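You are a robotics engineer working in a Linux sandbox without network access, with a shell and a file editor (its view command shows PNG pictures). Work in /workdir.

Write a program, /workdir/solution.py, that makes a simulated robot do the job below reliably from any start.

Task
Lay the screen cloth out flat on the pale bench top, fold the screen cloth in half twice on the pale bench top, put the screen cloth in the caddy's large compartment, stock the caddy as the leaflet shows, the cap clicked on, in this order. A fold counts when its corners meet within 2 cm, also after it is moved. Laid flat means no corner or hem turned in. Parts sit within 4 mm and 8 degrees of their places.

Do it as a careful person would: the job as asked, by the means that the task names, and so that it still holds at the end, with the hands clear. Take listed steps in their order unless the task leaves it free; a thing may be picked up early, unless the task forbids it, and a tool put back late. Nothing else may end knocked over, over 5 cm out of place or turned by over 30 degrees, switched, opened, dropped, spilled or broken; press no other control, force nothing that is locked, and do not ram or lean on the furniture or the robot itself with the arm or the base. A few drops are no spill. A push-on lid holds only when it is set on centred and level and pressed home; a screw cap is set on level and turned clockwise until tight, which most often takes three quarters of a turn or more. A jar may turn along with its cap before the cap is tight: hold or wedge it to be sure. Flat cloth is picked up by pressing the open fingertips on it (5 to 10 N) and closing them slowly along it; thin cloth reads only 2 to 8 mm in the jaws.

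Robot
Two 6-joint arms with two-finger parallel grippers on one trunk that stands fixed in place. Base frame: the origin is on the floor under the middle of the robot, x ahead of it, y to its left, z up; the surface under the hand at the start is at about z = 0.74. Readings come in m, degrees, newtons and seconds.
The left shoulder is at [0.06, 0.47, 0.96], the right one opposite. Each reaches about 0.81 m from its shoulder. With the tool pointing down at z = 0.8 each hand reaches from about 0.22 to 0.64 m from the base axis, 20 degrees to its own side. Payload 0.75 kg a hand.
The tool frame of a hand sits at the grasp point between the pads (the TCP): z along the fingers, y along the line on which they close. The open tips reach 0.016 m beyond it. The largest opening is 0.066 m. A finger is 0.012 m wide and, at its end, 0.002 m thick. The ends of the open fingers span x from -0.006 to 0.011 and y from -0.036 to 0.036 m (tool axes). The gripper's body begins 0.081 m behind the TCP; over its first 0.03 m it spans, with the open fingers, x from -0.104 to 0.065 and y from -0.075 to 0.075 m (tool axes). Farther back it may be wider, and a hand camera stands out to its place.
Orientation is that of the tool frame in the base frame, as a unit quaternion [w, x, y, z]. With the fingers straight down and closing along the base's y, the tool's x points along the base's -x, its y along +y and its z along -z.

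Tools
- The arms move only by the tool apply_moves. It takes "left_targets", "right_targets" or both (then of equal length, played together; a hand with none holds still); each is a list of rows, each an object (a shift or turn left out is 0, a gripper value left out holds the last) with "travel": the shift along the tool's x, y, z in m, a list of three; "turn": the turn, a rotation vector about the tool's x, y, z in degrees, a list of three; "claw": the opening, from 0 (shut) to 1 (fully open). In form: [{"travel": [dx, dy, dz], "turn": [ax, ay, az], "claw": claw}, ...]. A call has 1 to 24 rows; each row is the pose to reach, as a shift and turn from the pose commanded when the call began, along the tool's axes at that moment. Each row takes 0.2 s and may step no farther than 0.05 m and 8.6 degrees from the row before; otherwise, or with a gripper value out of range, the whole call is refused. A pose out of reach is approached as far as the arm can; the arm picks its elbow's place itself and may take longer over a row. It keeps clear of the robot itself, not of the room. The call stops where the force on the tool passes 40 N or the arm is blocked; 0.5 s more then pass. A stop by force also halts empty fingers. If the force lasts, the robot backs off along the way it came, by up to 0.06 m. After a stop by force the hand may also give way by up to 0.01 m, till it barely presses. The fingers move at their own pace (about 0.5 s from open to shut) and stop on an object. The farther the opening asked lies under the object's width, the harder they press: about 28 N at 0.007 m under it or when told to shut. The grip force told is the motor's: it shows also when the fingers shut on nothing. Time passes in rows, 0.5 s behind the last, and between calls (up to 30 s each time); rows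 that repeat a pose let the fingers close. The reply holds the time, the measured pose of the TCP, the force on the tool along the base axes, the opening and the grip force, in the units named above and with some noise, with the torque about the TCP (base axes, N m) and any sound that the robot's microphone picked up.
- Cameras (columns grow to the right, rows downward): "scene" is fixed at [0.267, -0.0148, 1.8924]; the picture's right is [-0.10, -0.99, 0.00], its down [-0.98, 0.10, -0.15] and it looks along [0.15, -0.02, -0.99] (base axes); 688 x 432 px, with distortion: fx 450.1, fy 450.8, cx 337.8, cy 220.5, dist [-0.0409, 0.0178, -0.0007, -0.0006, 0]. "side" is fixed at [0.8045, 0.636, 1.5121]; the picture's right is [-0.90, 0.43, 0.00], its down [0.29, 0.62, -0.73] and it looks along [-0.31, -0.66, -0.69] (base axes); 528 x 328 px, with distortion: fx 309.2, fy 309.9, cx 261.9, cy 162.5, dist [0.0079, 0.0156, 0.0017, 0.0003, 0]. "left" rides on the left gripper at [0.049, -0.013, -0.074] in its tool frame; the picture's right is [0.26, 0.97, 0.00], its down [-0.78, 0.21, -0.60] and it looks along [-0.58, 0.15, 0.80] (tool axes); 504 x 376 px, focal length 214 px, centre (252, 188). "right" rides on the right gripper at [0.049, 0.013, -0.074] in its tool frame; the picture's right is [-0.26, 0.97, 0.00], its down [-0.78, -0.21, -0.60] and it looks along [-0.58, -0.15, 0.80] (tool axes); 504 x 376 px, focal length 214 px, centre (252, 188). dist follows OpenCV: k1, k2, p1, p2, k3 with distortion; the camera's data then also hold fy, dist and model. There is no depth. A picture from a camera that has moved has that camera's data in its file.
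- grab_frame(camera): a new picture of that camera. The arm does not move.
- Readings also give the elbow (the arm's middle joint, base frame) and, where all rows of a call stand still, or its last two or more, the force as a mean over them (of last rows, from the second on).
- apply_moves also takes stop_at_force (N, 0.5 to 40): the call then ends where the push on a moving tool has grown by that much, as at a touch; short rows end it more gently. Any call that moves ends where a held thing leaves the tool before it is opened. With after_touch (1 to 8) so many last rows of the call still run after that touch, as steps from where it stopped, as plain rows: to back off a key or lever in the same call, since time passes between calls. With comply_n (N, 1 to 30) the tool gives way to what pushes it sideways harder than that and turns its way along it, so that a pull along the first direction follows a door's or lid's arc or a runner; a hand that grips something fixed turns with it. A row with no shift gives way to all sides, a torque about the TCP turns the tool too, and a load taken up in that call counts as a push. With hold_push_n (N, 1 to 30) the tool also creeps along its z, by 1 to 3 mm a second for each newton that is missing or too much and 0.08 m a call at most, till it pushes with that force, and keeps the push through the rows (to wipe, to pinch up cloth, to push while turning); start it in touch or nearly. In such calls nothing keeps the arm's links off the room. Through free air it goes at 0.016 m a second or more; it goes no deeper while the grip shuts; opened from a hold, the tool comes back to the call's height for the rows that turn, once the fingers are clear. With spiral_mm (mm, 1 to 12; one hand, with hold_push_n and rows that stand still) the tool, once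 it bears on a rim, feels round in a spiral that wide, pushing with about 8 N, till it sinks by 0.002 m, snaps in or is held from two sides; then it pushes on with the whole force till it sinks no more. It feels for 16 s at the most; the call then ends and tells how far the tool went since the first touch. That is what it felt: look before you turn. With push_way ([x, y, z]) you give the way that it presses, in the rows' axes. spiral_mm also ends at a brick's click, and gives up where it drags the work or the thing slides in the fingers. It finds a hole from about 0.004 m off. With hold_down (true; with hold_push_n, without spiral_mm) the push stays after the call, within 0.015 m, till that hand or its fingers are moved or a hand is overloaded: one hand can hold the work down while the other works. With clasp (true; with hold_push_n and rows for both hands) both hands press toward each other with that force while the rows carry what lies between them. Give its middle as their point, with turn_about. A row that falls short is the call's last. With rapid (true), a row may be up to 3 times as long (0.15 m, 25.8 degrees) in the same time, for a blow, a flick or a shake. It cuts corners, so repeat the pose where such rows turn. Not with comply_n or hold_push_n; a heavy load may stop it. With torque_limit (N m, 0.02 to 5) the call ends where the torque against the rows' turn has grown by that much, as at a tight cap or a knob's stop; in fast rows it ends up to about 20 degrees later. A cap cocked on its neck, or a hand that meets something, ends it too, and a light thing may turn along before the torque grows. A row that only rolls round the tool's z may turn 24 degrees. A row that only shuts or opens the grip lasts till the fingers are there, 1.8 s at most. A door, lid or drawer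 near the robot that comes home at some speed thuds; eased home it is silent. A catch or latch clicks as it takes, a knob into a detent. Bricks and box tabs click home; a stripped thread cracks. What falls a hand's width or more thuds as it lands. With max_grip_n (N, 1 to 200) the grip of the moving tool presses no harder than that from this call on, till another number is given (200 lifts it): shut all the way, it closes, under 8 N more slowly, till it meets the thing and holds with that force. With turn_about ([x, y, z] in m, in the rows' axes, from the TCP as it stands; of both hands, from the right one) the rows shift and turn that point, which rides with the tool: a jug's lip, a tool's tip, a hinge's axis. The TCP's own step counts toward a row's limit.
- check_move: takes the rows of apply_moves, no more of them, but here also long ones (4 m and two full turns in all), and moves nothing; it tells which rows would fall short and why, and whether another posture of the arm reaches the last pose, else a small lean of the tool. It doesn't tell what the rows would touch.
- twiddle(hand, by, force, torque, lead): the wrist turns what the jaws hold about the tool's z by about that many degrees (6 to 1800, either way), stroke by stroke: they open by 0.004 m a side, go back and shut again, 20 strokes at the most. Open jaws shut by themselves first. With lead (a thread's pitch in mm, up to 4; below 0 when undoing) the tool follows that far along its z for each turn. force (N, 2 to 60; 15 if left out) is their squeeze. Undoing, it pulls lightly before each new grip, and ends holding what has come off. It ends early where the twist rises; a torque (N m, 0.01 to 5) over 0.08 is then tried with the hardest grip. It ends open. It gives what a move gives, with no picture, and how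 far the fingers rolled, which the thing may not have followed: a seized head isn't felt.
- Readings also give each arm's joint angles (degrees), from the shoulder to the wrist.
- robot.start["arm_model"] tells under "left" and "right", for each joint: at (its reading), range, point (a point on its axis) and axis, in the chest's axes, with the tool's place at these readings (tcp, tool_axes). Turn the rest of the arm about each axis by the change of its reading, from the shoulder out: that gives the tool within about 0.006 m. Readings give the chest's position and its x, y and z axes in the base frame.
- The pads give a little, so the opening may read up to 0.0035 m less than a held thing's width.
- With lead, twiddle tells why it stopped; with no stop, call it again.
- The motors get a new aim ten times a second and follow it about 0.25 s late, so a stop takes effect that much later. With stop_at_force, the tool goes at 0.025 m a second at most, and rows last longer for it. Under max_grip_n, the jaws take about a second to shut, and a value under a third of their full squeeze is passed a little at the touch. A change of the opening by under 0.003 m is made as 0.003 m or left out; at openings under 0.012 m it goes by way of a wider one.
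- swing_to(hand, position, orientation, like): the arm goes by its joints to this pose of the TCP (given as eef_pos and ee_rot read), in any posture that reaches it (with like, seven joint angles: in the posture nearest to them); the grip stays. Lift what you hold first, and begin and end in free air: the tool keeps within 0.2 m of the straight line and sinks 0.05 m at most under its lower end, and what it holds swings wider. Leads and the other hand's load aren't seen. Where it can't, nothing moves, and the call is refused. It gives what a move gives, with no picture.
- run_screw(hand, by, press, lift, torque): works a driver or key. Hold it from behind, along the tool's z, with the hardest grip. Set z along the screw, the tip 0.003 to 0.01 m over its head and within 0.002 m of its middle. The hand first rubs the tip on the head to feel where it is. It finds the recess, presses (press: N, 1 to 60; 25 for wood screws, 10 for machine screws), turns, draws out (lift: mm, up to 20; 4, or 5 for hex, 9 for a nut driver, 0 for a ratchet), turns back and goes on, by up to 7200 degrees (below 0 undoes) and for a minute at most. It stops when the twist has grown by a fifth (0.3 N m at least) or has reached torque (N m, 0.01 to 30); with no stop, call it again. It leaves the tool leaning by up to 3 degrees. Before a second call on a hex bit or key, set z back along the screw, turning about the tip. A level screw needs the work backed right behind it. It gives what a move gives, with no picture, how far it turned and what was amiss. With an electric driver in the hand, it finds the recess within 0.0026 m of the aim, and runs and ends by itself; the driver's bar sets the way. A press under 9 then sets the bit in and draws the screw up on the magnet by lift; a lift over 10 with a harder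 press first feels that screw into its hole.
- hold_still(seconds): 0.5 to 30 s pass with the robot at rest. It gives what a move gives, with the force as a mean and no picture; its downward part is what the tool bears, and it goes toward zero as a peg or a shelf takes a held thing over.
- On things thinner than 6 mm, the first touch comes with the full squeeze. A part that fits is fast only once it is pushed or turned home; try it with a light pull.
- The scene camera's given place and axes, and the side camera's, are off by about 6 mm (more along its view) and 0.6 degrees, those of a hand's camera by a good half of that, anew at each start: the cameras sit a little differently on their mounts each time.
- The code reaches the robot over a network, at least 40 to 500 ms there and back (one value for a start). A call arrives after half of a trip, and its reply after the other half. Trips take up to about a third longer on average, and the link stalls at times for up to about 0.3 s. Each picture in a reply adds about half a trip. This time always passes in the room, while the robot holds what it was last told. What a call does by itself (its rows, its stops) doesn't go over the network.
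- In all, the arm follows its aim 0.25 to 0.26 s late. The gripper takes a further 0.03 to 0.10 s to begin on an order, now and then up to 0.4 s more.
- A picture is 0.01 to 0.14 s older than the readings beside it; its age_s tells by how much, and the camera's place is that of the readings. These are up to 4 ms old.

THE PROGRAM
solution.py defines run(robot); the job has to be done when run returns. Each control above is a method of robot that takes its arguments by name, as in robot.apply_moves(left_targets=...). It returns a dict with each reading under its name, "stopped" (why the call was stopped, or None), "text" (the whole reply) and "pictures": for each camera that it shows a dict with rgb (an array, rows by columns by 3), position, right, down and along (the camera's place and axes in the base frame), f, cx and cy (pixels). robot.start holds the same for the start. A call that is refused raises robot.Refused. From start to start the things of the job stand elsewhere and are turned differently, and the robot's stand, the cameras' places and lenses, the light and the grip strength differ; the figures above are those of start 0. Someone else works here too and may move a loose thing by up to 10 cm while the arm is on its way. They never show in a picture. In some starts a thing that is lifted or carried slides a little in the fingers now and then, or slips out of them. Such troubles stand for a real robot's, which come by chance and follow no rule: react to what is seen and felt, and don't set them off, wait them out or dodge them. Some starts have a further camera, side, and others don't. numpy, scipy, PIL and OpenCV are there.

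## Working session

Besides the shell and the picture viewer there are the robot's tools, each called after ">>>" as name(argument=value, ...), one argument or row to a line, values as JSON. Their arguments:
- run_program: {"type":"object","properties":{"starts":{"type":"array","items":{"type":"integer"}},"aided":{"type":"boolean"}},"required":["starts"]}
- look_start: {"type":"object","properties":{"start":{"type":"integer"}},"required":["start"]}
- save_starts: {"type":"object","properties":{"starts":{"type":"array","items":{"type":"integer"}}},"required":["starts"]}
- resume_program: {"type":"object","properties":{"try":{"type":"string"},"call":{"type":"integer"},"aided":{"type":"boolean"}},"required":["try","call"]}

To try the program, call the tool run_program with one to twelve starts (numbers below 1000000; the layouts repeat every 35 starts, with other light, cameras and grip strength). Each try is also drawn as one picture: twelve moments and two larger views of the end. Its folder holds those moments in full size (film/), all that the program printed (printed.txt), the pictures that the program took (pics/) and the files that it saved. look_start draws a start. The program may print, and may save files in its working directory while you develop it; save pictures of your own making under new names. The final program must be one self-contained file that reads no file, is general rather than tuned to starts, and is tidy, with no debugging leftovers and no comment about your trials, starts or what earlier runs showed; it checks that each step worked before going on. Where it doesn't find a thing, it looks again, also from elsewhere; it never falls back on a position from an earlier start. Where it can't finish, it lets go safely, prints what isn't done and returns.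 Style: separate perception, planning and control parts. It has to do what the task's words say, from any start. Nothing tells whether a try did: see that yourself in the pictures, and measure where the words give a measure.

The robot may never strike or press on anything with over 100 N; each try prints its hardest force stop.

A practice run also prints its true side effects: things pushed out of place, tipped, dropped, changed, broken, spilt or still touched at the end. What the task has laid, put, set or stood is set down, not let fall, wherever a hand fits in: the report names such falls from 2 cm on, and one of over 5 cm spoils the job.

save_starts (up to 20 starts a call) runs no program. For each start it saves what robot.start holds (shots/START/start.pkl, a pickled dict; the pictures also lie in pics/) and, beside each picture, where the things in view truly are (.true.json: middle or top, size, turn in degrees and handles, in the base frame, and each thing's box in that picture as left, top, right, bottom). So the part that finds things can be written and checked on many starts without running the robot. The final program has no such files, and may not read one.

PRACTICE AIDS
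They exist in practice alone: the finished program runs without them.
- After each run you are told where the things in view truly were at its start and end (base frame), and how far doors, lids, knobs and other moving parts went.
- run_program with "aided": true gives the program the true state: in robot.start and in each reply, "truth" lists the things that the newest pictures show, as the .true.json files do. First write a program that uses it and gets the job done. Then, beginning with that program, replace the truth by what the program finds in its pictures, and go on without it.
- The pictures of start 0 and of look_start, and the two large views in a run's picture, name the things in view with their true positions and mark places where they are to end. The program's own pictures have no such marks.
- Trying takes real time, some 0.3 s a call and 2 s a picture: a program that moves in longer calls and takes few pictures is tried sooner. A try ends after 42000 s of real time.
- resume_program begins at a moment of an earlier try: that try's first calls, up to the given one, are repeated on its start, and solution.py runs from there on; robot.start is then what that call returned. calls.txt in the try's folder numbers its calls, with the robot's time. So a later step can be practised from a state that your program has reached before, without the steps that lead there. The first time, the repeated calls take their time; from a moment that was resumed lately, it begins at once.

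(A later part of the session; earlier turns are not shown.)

```bash
cd /workdir; cat src/33_plan_cloth.py src/63_cloth_jobs.py
```

```text
# ======================================================================================
# Planning: spreading the cloth
# ======================================================================================

DEEP_INSET, DEEP_OPENING = 0.052, 0.045       # of pinches that leave the hem beyond them flat
HEM_GAP = CLOTH_SIDE - 0.024      # between two pinches at the ends of a hem
TOWARDS = {180 + turn: (turn / 25) ** 2 for turn in range(-40, 41, 10)}
AWAY = {turn: (turn / 25) ** 2 for turn in range(-40, 41, 10)}


def tip_spot(cloth, tip, ridge, slack, inset=0.027):
    return Spot(cloth.points[tip] - inset * cloth.outward(tip), ridge, slack)


def hem_spots(cloth, tips, deeper):
    """Spots by two tips. At a square corner the pinch lies close to the side, clear of the hem between them."""
    ends = cloth.points[list(tips)]
    full = np.array([cloth.full_corner(tip) for tip in tips])
    ends = np.where(length(full - ends)[:, None] < 0.009, (full + ends) / 2, ends)
    along = unit(ends[1] - ends[0])
    inward = np.array([-along[1], along[0]]) * np.sign(np.cross(np.r_[along, 0], np.r_[cloth.middle - ends[0], 0])[2])
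    spots = []
    for tip, end, way in zip(tips, ends, (along, -along)):
        spot, square = tip_spot(cloth, tip, heading(along), 75), end + (0.013 + deeper / 3) * way + (0.023 + deeper) * inward
        spots.append(replace(spot, place=square) if cloth.depth(square)[0] > 0.009 else spot)
    return spots


def tip_doubt(cloth, tip):
    """What speaks against a tip of the outline being one of the cloth's corners."""
    near, far = cloth.angles(0.018)[tip], cloth.angles(0.045)[tip]
    return (max(near - 105, 0) / 18) ** 2 + (max(far - 100, 0) / 22) ** 2


def tip_pairs(cloth, last_held):
    """Pairs of tips with what speaks against them: the ends of a hem are best, opposite corners next."""
    pairs = []
    for tips in itertools.combinations(cloth.tips()[:8], 2):
        ends = cloth.points[list(tips)]
        span = length(ends[1] - ends[0])
        hem = ((span - 0.287) / (0.022 if span > 0.287 else 0.04)) ** 2 + min((cloth.bulge(*tips) / 0.025) ** 2, 2.5)
        diagonal = 3.5 + ((span - 0.4) / 0.07) ** 2 + 10 * (cloth.share > 0.62)
        held = (cdist(ends, last_held) < 0.06).any(1).sum()
        pairs.append((min(hem, diagonal) + sum(tip_doubt(cloth, tip) for tip in tips) + (0, 0.5, 8)[held], tips))
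    return sorted(pairs, key=lambda pair: pair[0])


def plan_two_hands(errors, bench, last_held, deeper):
    """The best two pinches for stretching the cloth; or None. Deeper inside a corner they take its upper layer only."""
    cloth, solids = bench.cloth, bench.solids()
    best = (7.0 if cloth.share < 0.35 else 10.0 if cloth.share < 0.62 else 14.0, None)
    for cost, tips in tip_pairs(cloth, last_held):
        for order in (tips, tips[::-1]) if cost < best[0] else ():
            for grips in itertools.islice(pinch_pairs(errors, hem_spots(cloth, order, deeper), solids), 6):
                total = cost + 0.3 * sum(grip.cost for grip in grips.values())
                if total < best[0] and paths_clear(raising_bar(errors, bench, grips)[0], solids):
                    best = total, grips
    log('pairs', [(round(float(c), 1), mm(cloth.points[t[0]]), mm(cloth.points[t[1]])) for c, t in tip_pairs(cloth, last_held)[:3]], 'best %.1f' % best[0])  #D
    return best[1]


def raising_bar(errors, bench, grips):
    """Paths that lift the cloth by two pinches and bring it before the robot, and the bar's key there."""
    key, twists = bar_between(grips, 0.035)
    top = np.array([bench.corner[0] / 2 + 0.31, bench.work_area().middle[1] / 2 + 0.05, BENCH_Z + 0.34, -90, key[4]])
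    halfway = np.r_[0.6 * key[:2] + 0.2 * (bench.cloth.middle + top[:2]), BENCH_Z + 0.2, key[3:]]
    return bar_paths(errors, [key, halfway, top], twists), top


def plan_bar_lay(errors, bench, key, twists, trail, tilts=(0, 0)):
    """Paths that take a cloth that hangs from two hands down to the bench, and their heading; None if there are none."""
    best = np.inf, None
    for cost, end, way in trail.sites(bench, SIDES, key[4])[:30]:
        keys = trail.keys(end, way, wrap(way, 180) - 90, key[4])
        over = np.r_[keys[0, :2], max(keys[0, 2], min(key[2], keys[0, 2] + 0.03)), keys[0, 3:]]
        last = bar_paths(errors, keys[[-1, -1]], twists, tilts) if cost < best[0] else None
        cost += sum((path[-1].axes[2, 1] / 0.08) ** 2 for path in last.values()) if last else np.inf
        if cost < best[0] and paths_clear(paths := bar_paths(errors, [key, over, *keys], twists, tilts), bench.solids()):
            best = cost, (paths, way)
            log('site', mm(end), way, 'cost %.1f' % cost)  #D
    return best[1]


def whole_hems(cloth, last_held):
    """The ends of the stretches of outline that look like whole hems, with what speaks against each; best first."""
    if cloth.share > 0.7:
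        frame = cloth.frame()
        hems = [(frame[[k - 1, k]], 0.0) for k in range(4)]
    else:
        hems = [(cloth.points[list(tips)], 1 + sum(tip_doubt(cloth, tip) for tip in tips))
                for tips in itertools.combinations(cloth.tips()[:8], 2)]
    rated = []
    for ends, doubt in hems:
        doubt += ((length(ends[1] - ends[0]) - 0.29) / 0.015) ** 2 + ((np.minimum(cloth.depth(ends), 0) / 0.02) ** 2).sum()
        doubt += (abs(cloth.depth(np.linspace(*ends, 9)[2:-2])).max() / 0.012) ** 2
        rated.append((doubt + 3.0 * (cdist(ends, last_held) < 0.09).any(1).all(), ends))
    return sorted(rated, key=lambda hem: hem[0])


def deep_spots(cloth, ends, tries):
    """Spots by the two sides, so far inside a hem that a flap of cloth is left beyond the fingers."""
    along = unit(ends[1] - ends[0])
    inward = unit(cloth.middle - ends[0] - along * (along @ (cloth.middle - ends[0])))
    spots = []
    for end, way in zip(ends, (along, -along)):
        places = end + (DEEP_INSET + 0.003 * tries) * inward + np.arange(-0.02, 0.06, 0.002)[:, None] * way
        inside = np.min([cloth.depth(places + off * inward) for off in (-0.02, 0, 0.02)], axis=0) > 0.015 + 0.004 * tries
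        spots += [Spot(place, heading(along), 15, DEEP_OPENING) for place in places[inside][:1]]
    return spots


def plan_deep_hold(errors, bench, last_held, tries):
    """Pinches well inside a hem that lies out whole; or None."""
    best, solids = (5.0, None), bench.solids()
    for doubt, ends in whole_hems(bench.cloth, last_held):
        spots = deep_spots(bench.cloth, ends, tries) if doubt < best[0] else []
        for order in (spots, spots[::-1]) if len(spots) == 2 else ():
            for grips in itertools.islice(pinch_pairs(errors, order, solids), 6):
                cost = doubt + 0.5 * sum(grip.cost for grip in grips.values())
                if cost < best[0] and paths_clear(raising_bar(errors, bench, grips)[0], solids):
                    best = cost, grips
    log('hems', [(round(float(c), 1), mm(e.mean(0))) for c, e in whole_hems(bench.cloth, last_held)[:4]], 'best %.1f' % best[0])  #D
    return best[1]


def presses_at(errors, bench, rim, inward, shift):
    """The ways for shut fingers to press on the cloth just inside a point of its rim and shift it, best first."""
    places = rim + np.arange(0.02, 0.1, 0.004)[:, None] * inward
    found, solids = [], bench.solids()
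    for place in places[bench.cloth.depth(places) > 0.017][:7:3]:
        for turn in (0, -40, 40, -80, 80) if len(found) < 3 else ():
            yaw = heading(place - SHOULDER[errors.side][:2]) + turn
            tilt = max(level_tilt(errors.side, at_height(at, BENCH_Z - 0.005), yaw) for at in (place, place + shift))
            options = (Pinch(place, yaw, tilt + more, 0.0, ((tilt + more) / 30) ** 2 + (length(place - rim) / 0.04) ** 2 + (turn / 200) ** 2)
                       for more in (0, 15, -15))
            found += itertools.islice((press for press in options if press.possible(errors, solids)
                                       and replace(press, place=place + shift).possible(errors, solids)), 1)
    return sorted(found, key=lambda press: press.cost)


def plan_draw(errors, bench, options):
    """The best of some options (cost, two points of the rim, the ways in from them, their shifts): its points,
    and the hands' presses and shifts; or None."""
    best = np.inf, None
    for (cost, *ends), order in itertools.product(sorted(options, key=lambda option: option[0]), (1, -1)):
        ways = [presses_at(errors[side], bench, *end) if cost < best[0] else [] for side, *end in zip(SIDES[::order], *ends)]
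        for pair in itertools.product(*ways):
            total, presses = cost + pair[0].cost + pair[1].cost, dict(zip(SIDES[::order], pair))
            if total < best[0] and both_fit(errors, presses):
                best = total, (ends[0], presses, dict(zip(SIDES[::order], ends[2])))
    return best[1]


def slack_lines(cloth):
    """Lines across the cloth that are too short, each with its lack. A pull along the weave cannot do harm,
    but a diagonal must not be drawn longer than the weave allows, or it rises in a ridge."""
    frame, weave = cloth.frame(), cloth.weave()
    spans = length(weave[:, :, 1] - weave[:, :, 0])
    diagonal = length(np.minimum(spans.max(1), CLOTH_SIDE - 0.002))
    lines = [(ends, CLOTH_SIDE - span) for ends, span in zip(weave.reshape(-1, 2, 2), spans.flat) if span < CLOTH_SIDE - 0.009]
    return lines + [(ends, min(lack, 0.06)) for ends in (frame[::2], frame[1::2]) if (lack := diagonal - length(ends[1] - ends[0])) > 0.006]


def plan_pull(errors, bench, in_vain):
    """How to pull the cloth taut along a slack line, unless such a line has been pulled in vain; or None."""
    options = []
    for (ends, lack), share in itertools.product(slack_lines(bench.cloth), (0.5, 0.3, 0.7, 0.1, 0.9)):
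        inward = unit(ends[::-1] - ends)
        shifts = -inward * (lack * np.array([[share], [1 - share]]) + 0.01)
        cramped = ((np.maximum(0.02 - room_at(bench, ends + shifts), 0) / 0.015) ** 2).sum()
        if all(abs(inward[0] @ unit(other[1] - other[0])) < 0.9 for other in in_vain):
            options.append((cramped + abs(share - 0.5) - lack / 0.008, ends, inward, shifts))
    log('slack', [(mm(e.mean(0)), round(float(heading(e[1] - e[0]))), round(1000 * l)) for e, l in slack_lines(bench.cloth)])  #D
    return plan_draw(errors, bench, options)


def plan_stroke(errors, bench, corner):
    """How one finger pins the cloth inside a turned-up corner while the other sweeps out over it:
    the hand, and its grips at the start and at the end; or None."""
    outward, solids, options = unit(corner - bench.cloth.middle), bench.solids(), []
    width = min(0.02 - 2 * bench.cloth.depth(corner)[0], FULL_OPENING - 0.004)
    for side in SIDES:
        for end in pinches(errors[side], Spot(corner - (width / 2 - 0.002) * outward, heading(outward) + 90, 15, width + 0.004), solids):
            end = end.dipping(heading(-outward), 3)
            start = replace(end, place=end.place - (end.opening - 0.006) / 2 * outward, opening=0.006)
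            options += [(side, start, end)] if start.possible(errors[side], solids) else []
    return min(options, key=lambda option: option[2].cost, default=None)


def plan_slide(errors, bench):
    """How to draw a flat cloth by its leading hem to where it has more room; or None."""
    frame, options = bench.cloth.frame(), []
    room = lambda shift: min(room_at(bench, bench.cloth.points + shift).min(), 0.015)
    for k, turn, way in itertools.product(range(4), (-45, 0, 45), (0.015, 0.03, 0.045)):
        corners = frame[[k - 1, k]]
        ahead = direction(heading(corners.mean(0) - bench.cloth.middle) + turn)
        if room(way * ahead) > room(0) + 0.005:
            options.append(((0.015 - room(way * ahead)) / 0.002 + abs(turn) / 45 + way / 0.03,
                            corners, unit(bench.cloth.middle - corners), np.array([(way + 0.008) * ahead] * 2)))
    return plan_draw(errors, bench, options)


def sheet_shape(gap, hang, ahead=0.035):
    """The outline of a cloth that trails behind a bar: a triangle behind a long bar, else a rectangle."""
    half = gap / 2 + 0.012
    back = 0.03 if gap > 0.33 else half
    return [(ahead, half), (-hang, back), (-hang, -back), (ahead, -half)]


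def on_floor(bench, spot):
    """The spot, raised if it lies in the caddy or on the tray."""
    return replace(spot, floor=BENCH_Z + 2 * LINING * (bench.floor_at(spot.place) > BENCH_Z))


def inner_spots(bench):
    """Spots well inside a cloth whose tips no hand can get at."""
    cloth = bench.cloth
    places = np.vstack([cloth.middle, (cloth.middle + cloth.points[::len(cloth.points) // 6]) / 2])
    return [on_floor(bench, Spot(place, 0, 90, 0.045)) for place in places[(cloth.depth(places) > 0.015) & (bench.floor_at(places) > 0)]]


def plan_one_hand(errors, bench, last_held, tries):
    """A pinch at a tip, and a path that lets the cloth hang from it and lays it out as a strip; or None."""
    cloth, solids, options = bench.cloth, bench.solids(), []
    tips = cloth.tips(widest=170)
    for tip, side in itertools.product(tips[:8], SIDES):
        spot = on_floor(bench, tip_spot(cloth, tip, heading(cloth.outward(tip)), 60, 0.025 + 0.006 * min(tries, 3)))
        held_before = len(last_held) and length(last_held - spot.place).min() < 0.04
        merit = length(cloth.points[tip] - cloth.middle) / 0.05 - tip_doubt(cloth, tip) - 3 * held_before
        options += [(0.3 * grip.cost - merit, side, grip) for grip in pinches(errors[side], spot, solids)[:3]]
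    for spot, side in itertools.product(inner_spots(bench) if not options else (), SIDES):
        options += [(grip.cost, side, grip) for grip in pinches(errors[side], spot, solids)[:1]]
    hang = 0.385
    for _, side, grip in sorted(options, key=lambda option: option[0]):
        trail = Trail(paying_out(hang, 0.012), [(0.02, 0), (-0.25, 0.07), (-hang, 0), (-0.25, -0.07)],
                      {-MIRROR[side] * way: ((way - 70) / 25) ** 2 for way in range(30, 101, 10)})
        for _, end, way in trail.sites(bench, [side])[:12]:
            top = at_height(cloth.middle, BENCH_Z + hang + 0.13)
            yaw = heading(end - SHOULDER[side][:2]) if abs(wrap(grip.yaw - heading(top - SHOULDER[side]))) < 100 else grip.yaw
            keys = trail.keys(end, way, yaw, 0)
            rising = [grip.key(0.035), grip.key(0.09), [*(grip.place + top[:2]) / 2, BENCH_Z + 0.2, grip.yaw, 0], [*top, yaw, 0],
                      [*(keys[0, :2] + top[:2]) / 2, top[2] - 0.02, yaw, 0]]
            paths = {side: hand_path(errors[side], filled_in([*rising, *keys]))}
            if paths_clear(paths, solids):
                log('strip', side, mm(grip.place), round(grip.yaw), grip.tilt, mm(end), way)  #D
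                return {side: grip}, paths
    return None


# ======================================================================================
# The job: the cloth
# ======================================================================================

def hang_up(rig, bench, grips):
    """Lift the cloth by two pinches and pull it taut. Give the bar's key, the hands' twists and the ways to lay it down:
    it has to trail on the side of the hands on which it lay, or else the hem between them would be turned in."""
    paths, key = raising_bar(rig.errors, bench, grips)
    start, twists = bar_between(grips)
    beyond = (bench.cloth.middle - start[:2]) @ direction(start[3] + 90)
    pinch(rig, grips)
    follow(rig, paths)
    key = stretch(rig, key, twists)
    clog('hang')  #D
    return key, twists, TOWARDS if key[4] < 0.33 and beyond > 0 else AWAY


def needed(plan):
    if plan is None:
        raise Mishap("the hands have no way to do that with the cloth")
    return plan


def stretch_and_lay(rig, bench, grips):
    """Hang the cloth up by two tips and lay it down; give the places where it was let go."""
    key, twists, ways = hang_up(rig, bench, grips)
    hang = 0.26 if abs(key[4] - HEM_GAP) < 0.03 else 0.21 if key[4] > 0.33 else 0.29
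    follow(rig, needed(plan_bar_lay(rig.errors, bench, key, twists, Trail(paying_out(hang), sheet_shape(key[4], hang), ways)))[0])
    log('DID shallow', 'towards' if ways is TOWARDS else 'away', 'gap %.0f' % (1000 * key[4]))  #D
    return release(rig, SIDES)


def lay_smoothly(rig, bench, grips, last_held, turn_over):
    """Hang the cloth up by two pinches well inside a hem, and lay it down so that the flap beyond them falls outwards;
    or lay it down the other way, on its face."""
    hidden = np.clip(CLOTH_SIDE * (1 - bench.cloth.share), 0, 0.05)
    held_before = (cdist([grip.place for grip in grips.values()], last_held) < 0.09).any(1).all()
    flap, hang = DEEP_INSET - DEEP_OPENING / 2 + (0.6 if held_before else 0.15) * hidden, CLOTH_SIDE - DEEP_INSET - DEEP_OPENING / 2
    key, twists, ways = hang_up(rig, bench, grips)
    if turn_over:
        trail = Trail(paying_out(hang), sheet_shape(key[4], hang), AWAY if ways is TOWARDS else TOWARDS)
    else:
        steps = np.subtract(paying_out(hang, flap + 0.017) + [(0, flap + 0.008)], [0.7 * flap, 0])
        trail = Trail([*steps, (0, 0.008)], sheet_shape(key[4], hang + 0.01, flap + 0.05), ways)
    follow(rig, needed(plan_bar_lay(rig.errors, bench, key, twists, trail))[0])
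    log('DID', 'Flip' if turn_over else 'deep', 'towards' if ways is TOWARDS else 'away', 'gap %.0f flap %.0f' % (1000 * key[4], 1000 * flap))  #D
    return release(rig, SIDES)


def hang_and_lay(rig, grips, paths):
    pinch(rig, grips)
    follow(rig, paths)
    log('DID strip')  #D
    return release(rig, list(grips))


def pull_out_pleats(rig, bench):
    """Pull the cloth taut along its slack lines. A line that does not give ends in a hem that is turned in."""
    in_vain = []
    for _ in range(6):
        before = bench.cloth
        if before.share < 0.55 or not (pull := plan_pull(rig.errors, bench, in_vain)):
            return
        draw_along(rig, *pull[1:])
        log('DID pull', mm(pull[0]))  #D
        look_at_cloth(rig, bench)
        along = unit(pull[0][1] - pull[0][0])
        if bench.cloth.spread(along) < before.spread(along) + 0.0006:
            in_vain.append(pull[0])


def stroke_corners(rig, bench):
    """Stroke each corner that falls short by a little outwards."""
    stroked = [bench.cloth.middle]
    while bench.cloth.share > 0.93:
        corners = bench.cloth.full_corners()
        lacks = -bench.cloth.depth(corners)
        corners = corners[(lacks > 0.0065) & (lacks < 0.026) & (cdist(corners, stroked).min(1) > 0.1)]
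        if not len(corners):
            return
        stroked.append(corners[0])
        if plan := plan_stroke(rig.errors, bench, corners[0]):
            stroke(rig, *plan)
            log('DID k', mm(corners[0]))  #D
            look_at_cloth(rig, bench)


def smooth(rig, bench):
    """Mend what can be mended without lifting the cloth."""
    pull_out_pleats(rig, bench)
    slide_clear(rig, bench)
    stroke_corners(rig, bench)


def slide_clear(rig, bench):
    """Draw a cloth that is all but flat off the bench's edge and off the things beside it."""
    for _ in range(2):
        if bench.cloth.share > 0.9 and not lies_clear(bench) and (slide := plan_slide(rig.errors, bench)):
            draw_along(rig, *slide[1:])
            log('DID slide')  #D
            look_at_cloth(rig, bench)


def lies_clear(bench):
    return room_at(bench, bench.cloth.points).min() > 0.001


def look_at_cloth(rig, bench):
    """See how the cloth lies. If it is not on the bench it may cling to a hand: open each over the bench and look again."""
    clear_room(rig, bench)
    for side in SIDES:
        if bench.cloth is None:
            rig.fetch(side, over_work_area(rig.arms[side].errors, bench, SAFE_Z + 0.15), rig.arms[side].opening)
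            rig.move(side, over_work_area(rig.arms[side].errors, bench, BENCH_Z + 0.07))
            rig.grip({side: FULL_OPENING})
            clear_room(rig, bench)
    if bench.cloth is None:
        raise Trouble("the cloth cannot be found")
    csnap(bench.scene, bench, 'f%d' % next(SNAPS))  #D


@dataclass
class Progress:
    """How the spreading has gone of late."""
    last_held: np.ndarray       # places on the cloth that are not to be taken next
    mishaps: int = 0
    stalls: int = 0             # lays in a row after which the cloth was still doubled
    near_misses: int = 0        # lays in a row after which it was all but flat

    def note_lay(self, held, cloth):
        self.last_held, self.mishaps = held, 0
        self.stalls = self.stalls + 1 if cloth.share < 0.55 else 0
        self.near_misses = self.near_misses % 2 + (cloth.share > 0.92 and not lies_flat(cloth))


def closed_corners(bench):
    """The corners of a folded cloth's outline that are not corners of the cloth itself."""
    if bench.fold_faces is None:
        return np.zeros((0, 2))
    corners, quartered = bench.cloth.points[bench.cloth.corners()], bench.cloth.share < 0.33
    openness = corners @ direction(heading(bench.fold_faces) + (135 if quartered else 180))
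    return corners[np.argsort(openness)[:3 if quartered else 2]]


def spread_once(rig, bench, progress):
    """Lift the cloth and lay it down again, in the best way that it offers; give the places where it was let go.
    If it was all but flat twice, a corner is tucked under: then it is turned over, so that the corner can be stroked out."""
    held, turn_over = progress.last_held, progress.near_misses == 2
    if grips := plan_deep_hold(rig.errors, bench, held, progress.mishaps):
        held = lay_smoothly(rig, bench, grips, held, turn_over)
        look_at_cloth(rig, bench)
        if not turn_over:
            smooth(rig, bench)
        return held
    if grips := plan_two_hands(rig.errors, bench, held, 0.007 * (max(progress.stalls - 2, 0) % 4)):
        held = stretch_and_lay(rig, bench, grips)
    elif plan := plan_one_hand(rig.errors, bench, held, progress.mishaps):
        held = hang_and_lay(rig, *plan)
    elif bench.berth < 0.15:
        bench.berth += 0.06
    else:
        raise Trouble("no hand can get at the cloth")
    look_at_cloth(rig, bench)
    if bench.cloth.share > 0.88 and bench.cloth.depth(bench.cloth.frame()).min() > -0.011:
        smooth(rig, bench)
    return held


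def lay_flat(rig, bench, attempts=45):
    """Work on the cloth till it lies flat where the hands can fold it."""
    progress = Progress(closed_corners(bench))
    if bench.cloth.share > 0.8:
        smooth(rig, bench)
    for _ in range(attempts):
        if lies_flat(bench.cloth) and lies_clear(bench) and plan_first_fold(rig.errors, bench):
            return
        try:
            progress.note_lay(spread_once(rig, bench, progress), bench.cloth)
        except Mishap as mishap:
            log('MISHAP', mishap)  #D
            progress.mishaps += 1
            if progress.mishaps > 2:
                progress.last_held = np.array([arm.pose.tip[:2] for arm in rig.arms.values()])
            put_down_anyhow(rig, bench)
            look_at_cloth(rig, bench)
    if not lies_flat(bench.cloth):
        raise Trouble("the cloth could not be laid out flat")
```

```bash
cd /workdir/dev; cat dbg.py x3.py t13.py var.py t12.py r.sh ed.py; cat ../src/70_run.py ../src/60_setup.py
```

```text
import pickle, time, os, traceback
from PIL import Image
np.set_printoptions(precision=4, suppress=True, linewidth=250)
T0=time.time(); NP=[0]; RIG=[None]; TRUTH={}
def mm(a): return np.round(1000*np.asarray(a,float),1).tolist()
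def log(*a):
    r=RIG[0]
    with open('log.txt','a') as f: print('[%d t%.0f]'%(r.robot.n,r.reply['t']) if r else '',*a,file=f)
def thing(rig,name): return TRUTH.get(name)
def true_part(rig,part):
    t=TRUTH.get(part.name)
    return 'TRUE(%s foot %.1f tilt %s%s)'%(mm(t['centre'][:2]),1000*t['foot_top_z'][0],t['tilt'],'' if t['n']==rig.robot.n else ' old') if t else 'TRUE?'
def shot(view,tag,pieces=(),k=1):
    im=np.ascontiguousarray(np.clip(view.rgb,0,255).astype(np.uint8))
    for P,c in pieces: cv2.polylines(im,[cv2.convexHull((view.project(P).clip(-2000,2000)*16).astype(np.int32))],True,(255,0,255),1,cv2.LINE_AA,4)
    Image.fromarray(im).save('s%03d_%s.jpg'%(RIG[0].robot.n,tag),quality=92)
def pack(v): return dict(rgb=np.clip(v.rgb+0.5,0,255).astype(np.uint8),place=v.pose.place,axes=v.pose.axes,focal=v.focal,centre=v.centre,dist=v.distortion,hidden=v.hidden)
def state(rig):
    return dict(scene=(rig.scene_pose.place,rig.scene_pose.axes),arms={s:dict(e=a.errors.values,cmd=(a.command.place,a.command.axes),aim=a.aim,way=a.way,trim=a.trim,opening=a.opening) for s,a in rig.arms.items()})
def load_state(rig,name):
    d=pickle.load(open(name,'rb')); rig.scene_pose=Pose(*d['scene'])
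    for s,a in rig.arms.items():
        v=d['arms'][s]; a.errors.values=v['e']; a.command=Pose(*v['cmd']); a.aim=v['aim']; a.way=v['way']; a.trim=v['trim']; a.opening=v['opening']; a.in_step=True
    rig.robot.n=d['n']; return d
class Counted:
    def __init__(s,robot,base=0): s._r=robot; s.n=base; s.start=robot.start; s.Refused=robot.Refused; s.note(robot.start)
    def note(s,r):
        for t in r.get('truth') or []: TRUTH[t['name']]={**t,'n':s.n}
    def __getattr__(s,k):
        f=getattr(s._r,k)
        def g(**kw):
            r=f(**kw); s.n+=1; s.note(r); L=r['text'].split('\n'); i=[j for j,l in enumerate(L) if l.startswith('chest axes')]
            note=[l for l in L[i[0]+1:] if not l.startswith('stops so far')] if i else []
            if note or r.get('stopped'): log('NOTE',k,' | '.join(note)[:400],'STOPPED',r.get('stopped'),{a:b for a,b in r.items() if 'sound' in a or 'hear' in a})
            return r
        return g
def begin(robot,path=None):
    rig=RIG[0]=Rig(Counted(robot))
    if path: rig.extra=load_state(rig,'/workdir/runs/'+path)
    return rig
def checkpoint(rig,name,**extra):
    rig.take(rig.robot.hold_still(seconds=0.5))
    pickle.dump({**state(rig),'n':rig.robot.n,**extra},open(name+'.pkl','wb')); log('CHECKPOINT',name,'real %.0f'%(time.time()-T0))
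def top_view(view,marks=(),lo=(0.2,-0.6),hi=(0.75,0.5),cell=0.0015,outline=None):
    g=Grid(np.array(lo),np.array(hi),cell); im=np.clip(cv2.remap(view.rgb.astype(np.float32),g.pixels(view),None,cv2.INTER_CUBIC),0,255).astype(np.uint8)
    if outline is not None: cv2.polylines(im,[(g.index(outline.points)[:,::-1]*16).astype(np.int32)],True,(0,0,255),1,cv2.LINE_AA,4)
    for k,m in enumerate(marks):
        p=tuple(int(v) for v in g.index(np.array(m))[::-1]); cv2.circle(im,p,3,(255,0,0),1); cv2.putText(im,str(k),(p[0]+4,p[1]-4),0,.4,(255,0,0),1)
    return im
def top(rig,tag,view=None,extra=(),**kw):
    view=view or rig.look('scene'); c=TRUTH.get('screen cloth') or {}
    Image.fromarray(top_view(view,list(c.get('own_corners',[]))+list(extra),**kw)).save('s%03d_%s_top.jpg'%(rig.robot.n,tag),quality=92)
    return view
def keep(view,tag,h=None):
    rig=RIG[0]; d=dict(view=pack(view),truth={k:v for k,v in TRUTH.items()},n=rig.robot.n)
    if h is not None:
        hand=h.arm.pose; g=h.held.carried(h.grip,hand)
        d.update(part=h.part.name,side=h.side,hand=(hand.place,hand.axes),guess=(g.foot,g.axis),width=h.arm.width,seated=[p.name for p in h.bench.seated],caddy=(h.bench.caddy.middle,h.bench.caddy.yaw))
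    pickle.dump(d,open('k%03d_%s.pkl'%(rig.robot.n,tag),'wb'))
def tc():
    t=TRUTH.get('screen cloth'); return np.array(t['own_corners'])
def clog(tag):
    t=TRUTH.get('screen cloth')
    if t: C=tc(); log(tag,'corners',np.round(C*1000).astype(int).tolist(),'gaps',np.round(1000*length(C[:,None]-C[None])[np.triu_indices(4,1)]).astype(int).tolist(),'open',t['lies_open'],'top',t['top_z'],'' if t['n']==RIG[0].robot.n else 'old')
def csnap(scene,bench,tag,extra=()):
    rig=RIG[0]; o=bench.cloth; clog(tag)
    if o is None: return
    l,b=o.sides(); log(tag,'area %.3f'%(o.area/CLOTH_SIDE**2),'sides',mm(l),'bulge',mm(b),'miss',mm(-o.depth(o.full_corners())),'FLAT' if lies_flat(o) else '')
    top(rig,tag,scene,lo=bench.place(-0.02,1.04),hi=bench.place(0.46,0.08),cell=0.0016)
    pickle.dump(dict(view=pack(scene),outline=o.points,truth=dict(TRUTH),held=np.array(extra),corner=bench.corner,tray=(bench.tray.middle,bench.tray.yaw),caddy=(bench.caddy.middle,bench.caddy.yaw)),open('c%03d_%s.pkl'%(rig.robot.n,tag),'wb'))
FILM=[]
def film(rig,tag,cams):
    if tag in FILM:
        for c in cams:
            try: shot(rig.look(c),tag+'_'+c[0])
            except rig.robot.Refused: pass
        clog(tag)
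def rejoin(robot,path,n):
    rig=begin(robot,path); rig.robot.n=n
    for s in SIDES: rig.arms[s].lost_command(); rig.arms[s].opening=rig.arms[s].width; rig.resume(s)
    return rig
SNAPS=itertools.count()
def stage_hook(rig,bench,k): checkpoint(rig,'st%d_%d'%(k,rig.robot.n+1),faces=bench.fold_faces)
def layers(bench,order):
    C=tc()*1000; m,inw=bench.cloth.side_facing(bench.fold_faces); m=m*1000; rt=np.array([inw[1],-inw[0]])
    log('LAYERS u',np.round((C[order,:2]-m)@inw).astype(int),'v',np.round((C[order,:2]-m)@rt).astype(int),'z',np.round(C[order,2]-740).astype(int),'max %.0f'%length(C[:,None]-C[None]).max(),'top',TRUTH['screen cloth']['top_z'],'share %.2f'%(4*bench.cloth.share),mm(bench.cloth.box()))
def layer_order():
    C=tc(); r=np.argsort(C[:,1]); R=sorted(r[:2],key=lambda i:C[i,2]); L=sorted(r[2:],key=lambda i:C[i,2]); return [R[1],R[0],L[0],L[1]]
def mid_hook(bench): pass
ORD=[None]; REF=[None]
def setup(bench):
    closed,inw=bench.cloth.side_facing(bench.fold_faces); REF[0]=(closed,inw); rt=direction(heading(inw)-90)
    C=tc(); r=np.argsort(C[:,:2]@rt); R=sorted(r[2:],key=lambda i:C[i,2]); L=sorted(r[:2],key=lambda i:C[i,2]); ORD[0]=[R[1],R[0],L[0],L[1]]
def tr(tag):
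    C=tc()[ORD[0]]*1000; rig=RIG[0]; m,n=REF[0]; I=lambda a:np.round(a).astype(int)
    log('TR',tag,'u',I((C[:,:2]-1000*m)@direction(heading(n)-90)),'v',I((C[:,:2]-1000*m)@n),'z',I(C[:,2]-740),'max %.0f xy %.0f'%(length(C[:,None]-C[None]).max(),length((C[:,None]-C[None])[...,:2]).max()),'top',TRUTH['screen cloth']['top_z'],'w',[a.width for a in rig.arms.values()])
def see(rig,tag,cams=('side',)):
    for c in cams:
        try: shot(rig.look(c),tag+'_'+c)
        except rig.robot.Refused: shot(rig.look('scene'),tag+'_scene')
    tr(tag)
def drag_to(rig,bench,place,way,stations):
    real=bench.compartment; bench.compartment=lambda:replace(real(),middle=np.array(place),yaw=way+90)
    draw_by_spine(rig,bench,stations); bench.compartment=real; bench.fold_faces=direction(way); look_at_cloth(rig,bench); layers(bench,ORD[0])
V=dict(at=0.013,op=0.042,F=5.0,re=[(0,0.042,0.003),(0,0.042,0.003)])
def direct(rig,bench):
    setup(bench); tr('start'); E=rig.errors; log(V)
    closed, opposite = (bench.cloth.side_facing(sign * bench.fold_faces)[0] for sign in (1, -1)); inward = unit(opposite - closed)
    opposite=opposite+bench.cloth.depth(opposite)[0]*inward
    near = bench.corner[0] + 0.18, max(bench.caddy.middle[1] + 0.29, -0.08)
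    trail = Trail(drawing_out(FOLD_HANG), sheet_shape(0.125, 0.135), ways_about(-100, range(-131, -90, 8)), near)
    for grips in itertools.islice(spine_grips(E, bench, (closed + 0.012 * inward, opposite-V['at']*inward)), 0, 12, 3):
        if lay := plan_hang_and_lay(E, bench, grips, RIDGE_LIFT, trail, [g.tilt for g in grips.values()], 0.0): break
    grips={s:replace(g,opening=V['op']) for s,g in grips.items()}; g=grips['right']; A=rig.arms['right']
    pinch(rig,grips,V['F'],RIDGE_LIFT); see(rig,'both',['right'])
    for k,(h,op,back) in enumerate(V['re']):
        if k and A.width>0.003: break
        r=replace(g,opening=op,place=g.place-back*inward); rig.grip({'right':op}); rig.move('right',r.above(max(h,0.003)),speed=0.06)
        if h==0: bear_down(rig,['right'],3.0)
        see(rig,'open',['right']); close_slowly(rig,{'right':r}); tr('shut')
        if h==0: lift_off(rig,['right'],RIDGE_LIFT)
        else: rig.move('right',r.above(RIDGE_LIFT),speed=0.08)
        see(rig,'re',['right'])
    paths,way=lay; k=int(np.argmax([p.tip[2] for p in paths['left']]))+1
    follow(rig,{s:p[:k] for s,p in paths.items()}); see(rig,'hang',('side',))
    follow(rig,{s:p[k:] for s,p in paths.items()}); slip_out(rig,SIDES); bench.fold_faces=direction(way); look_at_cloth(rig,bench); layers(bench,ORD[0])
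    drag_to(rig,bench,bench.compartment().place((0,0.2)),-95,[(0.09,0.08,45),(0.03,0.045,45),(0,0.013,45)])
def run(robot):
    rig=begin(robot,ST)
    try:
        bench=Bench(rig.look('scene',2)); bench.fold_faces=rig.extra['faces']; direct(rig,bench)
    except Exception: log(traceback.format_exc())
    log('real',time.time()-T0)
ST='067_start52/st2_187.pkl'
class Enough(Exception): pass
FILM+=['creased','both']; CAP_T=2300
ORDER=[None]
def f1(rig,bench):
    grips=needed(plan_first_fold(rig.errors,bench))[0]; key,tw=bar_between(grips); F=tc()
    r=np.argsort(F[:,:2]@direction(key[3])); f=lambda i:F[i,:2]@direction(key[3]+90); o=sorted(r[:2],key=f)+sorted(r[2:],key=f)   # Lb Lt Rb Rt
    ORDER[0]=[o[3],o[2],o[0],o[1]]; fold_once(rig,bench)
def mid_hook(bench): layers(bench,ORDER[0])
def q(k):
    def g(bench):
        if LAST[0] is not bench.cloth: layers(bench,ORDER[0])
        LAST[0]=bench.cloth; return OLD[k][2](bench)
    return g
OLD=list(CLOTH_STEPS); LAST=[None]
for k in (1,2,3): CLOTH_STEPS[k]=(OLD[k][0],f1 if k==1 else OLD[k][1],q(k))
_spread=spread_once
def spread_once(rig,*a):
    if rig.reply['t']>CAP_T: raise Enough()
    return _spread(rig,*a)
_handle=handle
def handle(rig,*a):
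    if rig.reply['t']>CAP_T+200: raise Enough()
    return _handle(rig,*a)
def run(robot):
    rig=begin(robot)
    try:
        bench=find_bench(rig,get_ready(rig)); checkpoint(rig,'ready')
        for part in PARTS: search(rig,bench,part)
        put_cloth_away(rig,bench,[])
        if rig.reply['t']<1300: log('AGAIN'); put_cloth_away(rig,bench,[])
        stock_caddy(rig,bench); log('ALL STOCKED')
    except Exception: log(traceback.format_exc())
    log('real',time.time()-T0)
d=$(ls -d /workdir/runs/[0-9]* | tail -1); grep -v "site\|area\|corners\|tipped\|plan" $d/log.txt | cut -c1-${1:-210}; date
def sub(p,*pairs):
    p='/workdir/'+p; s=open(p).read()
    for a,b in pairs:
        assert s.count(a)==1,(p,a,s.count(a)); s=s.replace(a,b)
    open(p,'w').write(s)
def cut(p,a,b,new):
    p='/workdir/'+p; s=open(p).read(); i=s.index(a); j=s.index(b,i) if b else len(s); open(p,'w').write(s[:i]+new+s[j:])

def rep(p,a,b): sub('src/'+p,(a,b))


# ======================================================================================
# The job: from start to end
# ======================================================================================

def still_to_do(bench, done):
    """What is not done, in words."""
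    return ([name for name, _, _ in CLOTH_STEPS if name not in done]
            + [f"put the {part.name} in its place" for part in STOCKING_ORDER if not bench or part not in bench.seated])


def wind_down(rig, bench):
    """Set down whatever is still held and take the hands away."""
    try:
        if bench:
            put_down_anyhow(rig, bench)
        rig.stow(*SIDES)
    except Trouble as trouble:
        print(f"The hands could not be taken away: {trouble}.")


def run(robot):
    rig, bench, done = Rig(robot), None, []
    rig = begin(robot)  #D
    try:
        bench = find_bench(rig, get_ready(rig))
        checkpoint(rig, 'ready')  #D
        for part in PARTS:
            search(rig, bench, part)
        put_cloth_away(rig, bench, done)
        stock_caddy(rig, bench)
        look_at_cloth(rig, bench)
        if not lies_in_caddy(bench, leeway=0.003):
            done.pop()
    except Trouble as trouble:
        log('TROUBLE', traceback.format_exc())  #D
        print(f"Stopped: {trouble}.")
        wind_down(rig, bench)
    left = still_to_do(bench, done)
    log('END', left, 'real %.0f' % (time.time() - T0))  #D
    print(f"Not done: {'; '.join(left)}." if left else "The job is done.")


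# ======================================================================================
# The job: getting ready
# ======================================================================================

SURVEY_POSES = {        # azimuth, reach, height, lean, twist
    "left": [(58, 0.42, 0.97, 0, -20), (48, 0.54, 0.95, 0, 30), (45, 0.62, 0.94, 25, -30), (35, 0.48, 0.94, -10, -60),
             (20, 0.42, 0.94, 0, 60), (25, 0.32, 0.95, 10, 0), (60, 0.56, 0.94, 20, -70), (38, 0.46, 0.98, -15, 70)],
    "right": [(50, 0.40, 0.97, 0, -20), (48, 0.54, 0.95, 0, 30), (45, 0.62, 0.94, 25, -30), (28, 0.52, 0.92, -10, -50),
              (10, 0.50, 0.92, 0, 60), (25, 0.32, 0.92, 10, 0), (30, 0.56, 0.90, 15, -70), (35, 0.44, 0.96, -15, 70)]}


def get_ready(rig):
    """Clear the scene camera's view and calibrate the cameras and arms on the bench top."""
    for side in SIDES:
        here = rig.arms[side].pose
        rig.swing(side, Pose(at_height(here.place, max(here.place[2], 1.0)), hand_axes(0)))
    rig.travel({side: stowed(side) for side in SIDES}, openings={side: FULL_OPENING for side in SIDES})
    scene, views = rig.look("scene", 3), {side: [] for side in SIDES}
    given = scene.pose
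    for attempt in range(2):
        for side in SIDES:
            for azimuth, reach, z, lean, twist in SURVEY_POSES[side]:
                rig.travel({side: polar_pose(side, azimuth - 6 * attempt, reach - 0.04 * attempt, z, lean, twist)})
                views[side].append(rig.look(side))
            rig.travel({side: stowed(side)})
        scene.pose, errors = given, {side: ArmErrors(side) for side in SIDES}
        misfit = calibrate(scene, views, errors)
        if misfit < 6:
            rig.scene_pose = scene.pose
            for side in SIDES:
                rig.arms[side].errors = errors[side]
            return scene
    raise Trouble("the cameras could not be calibrated on the bench top")
```

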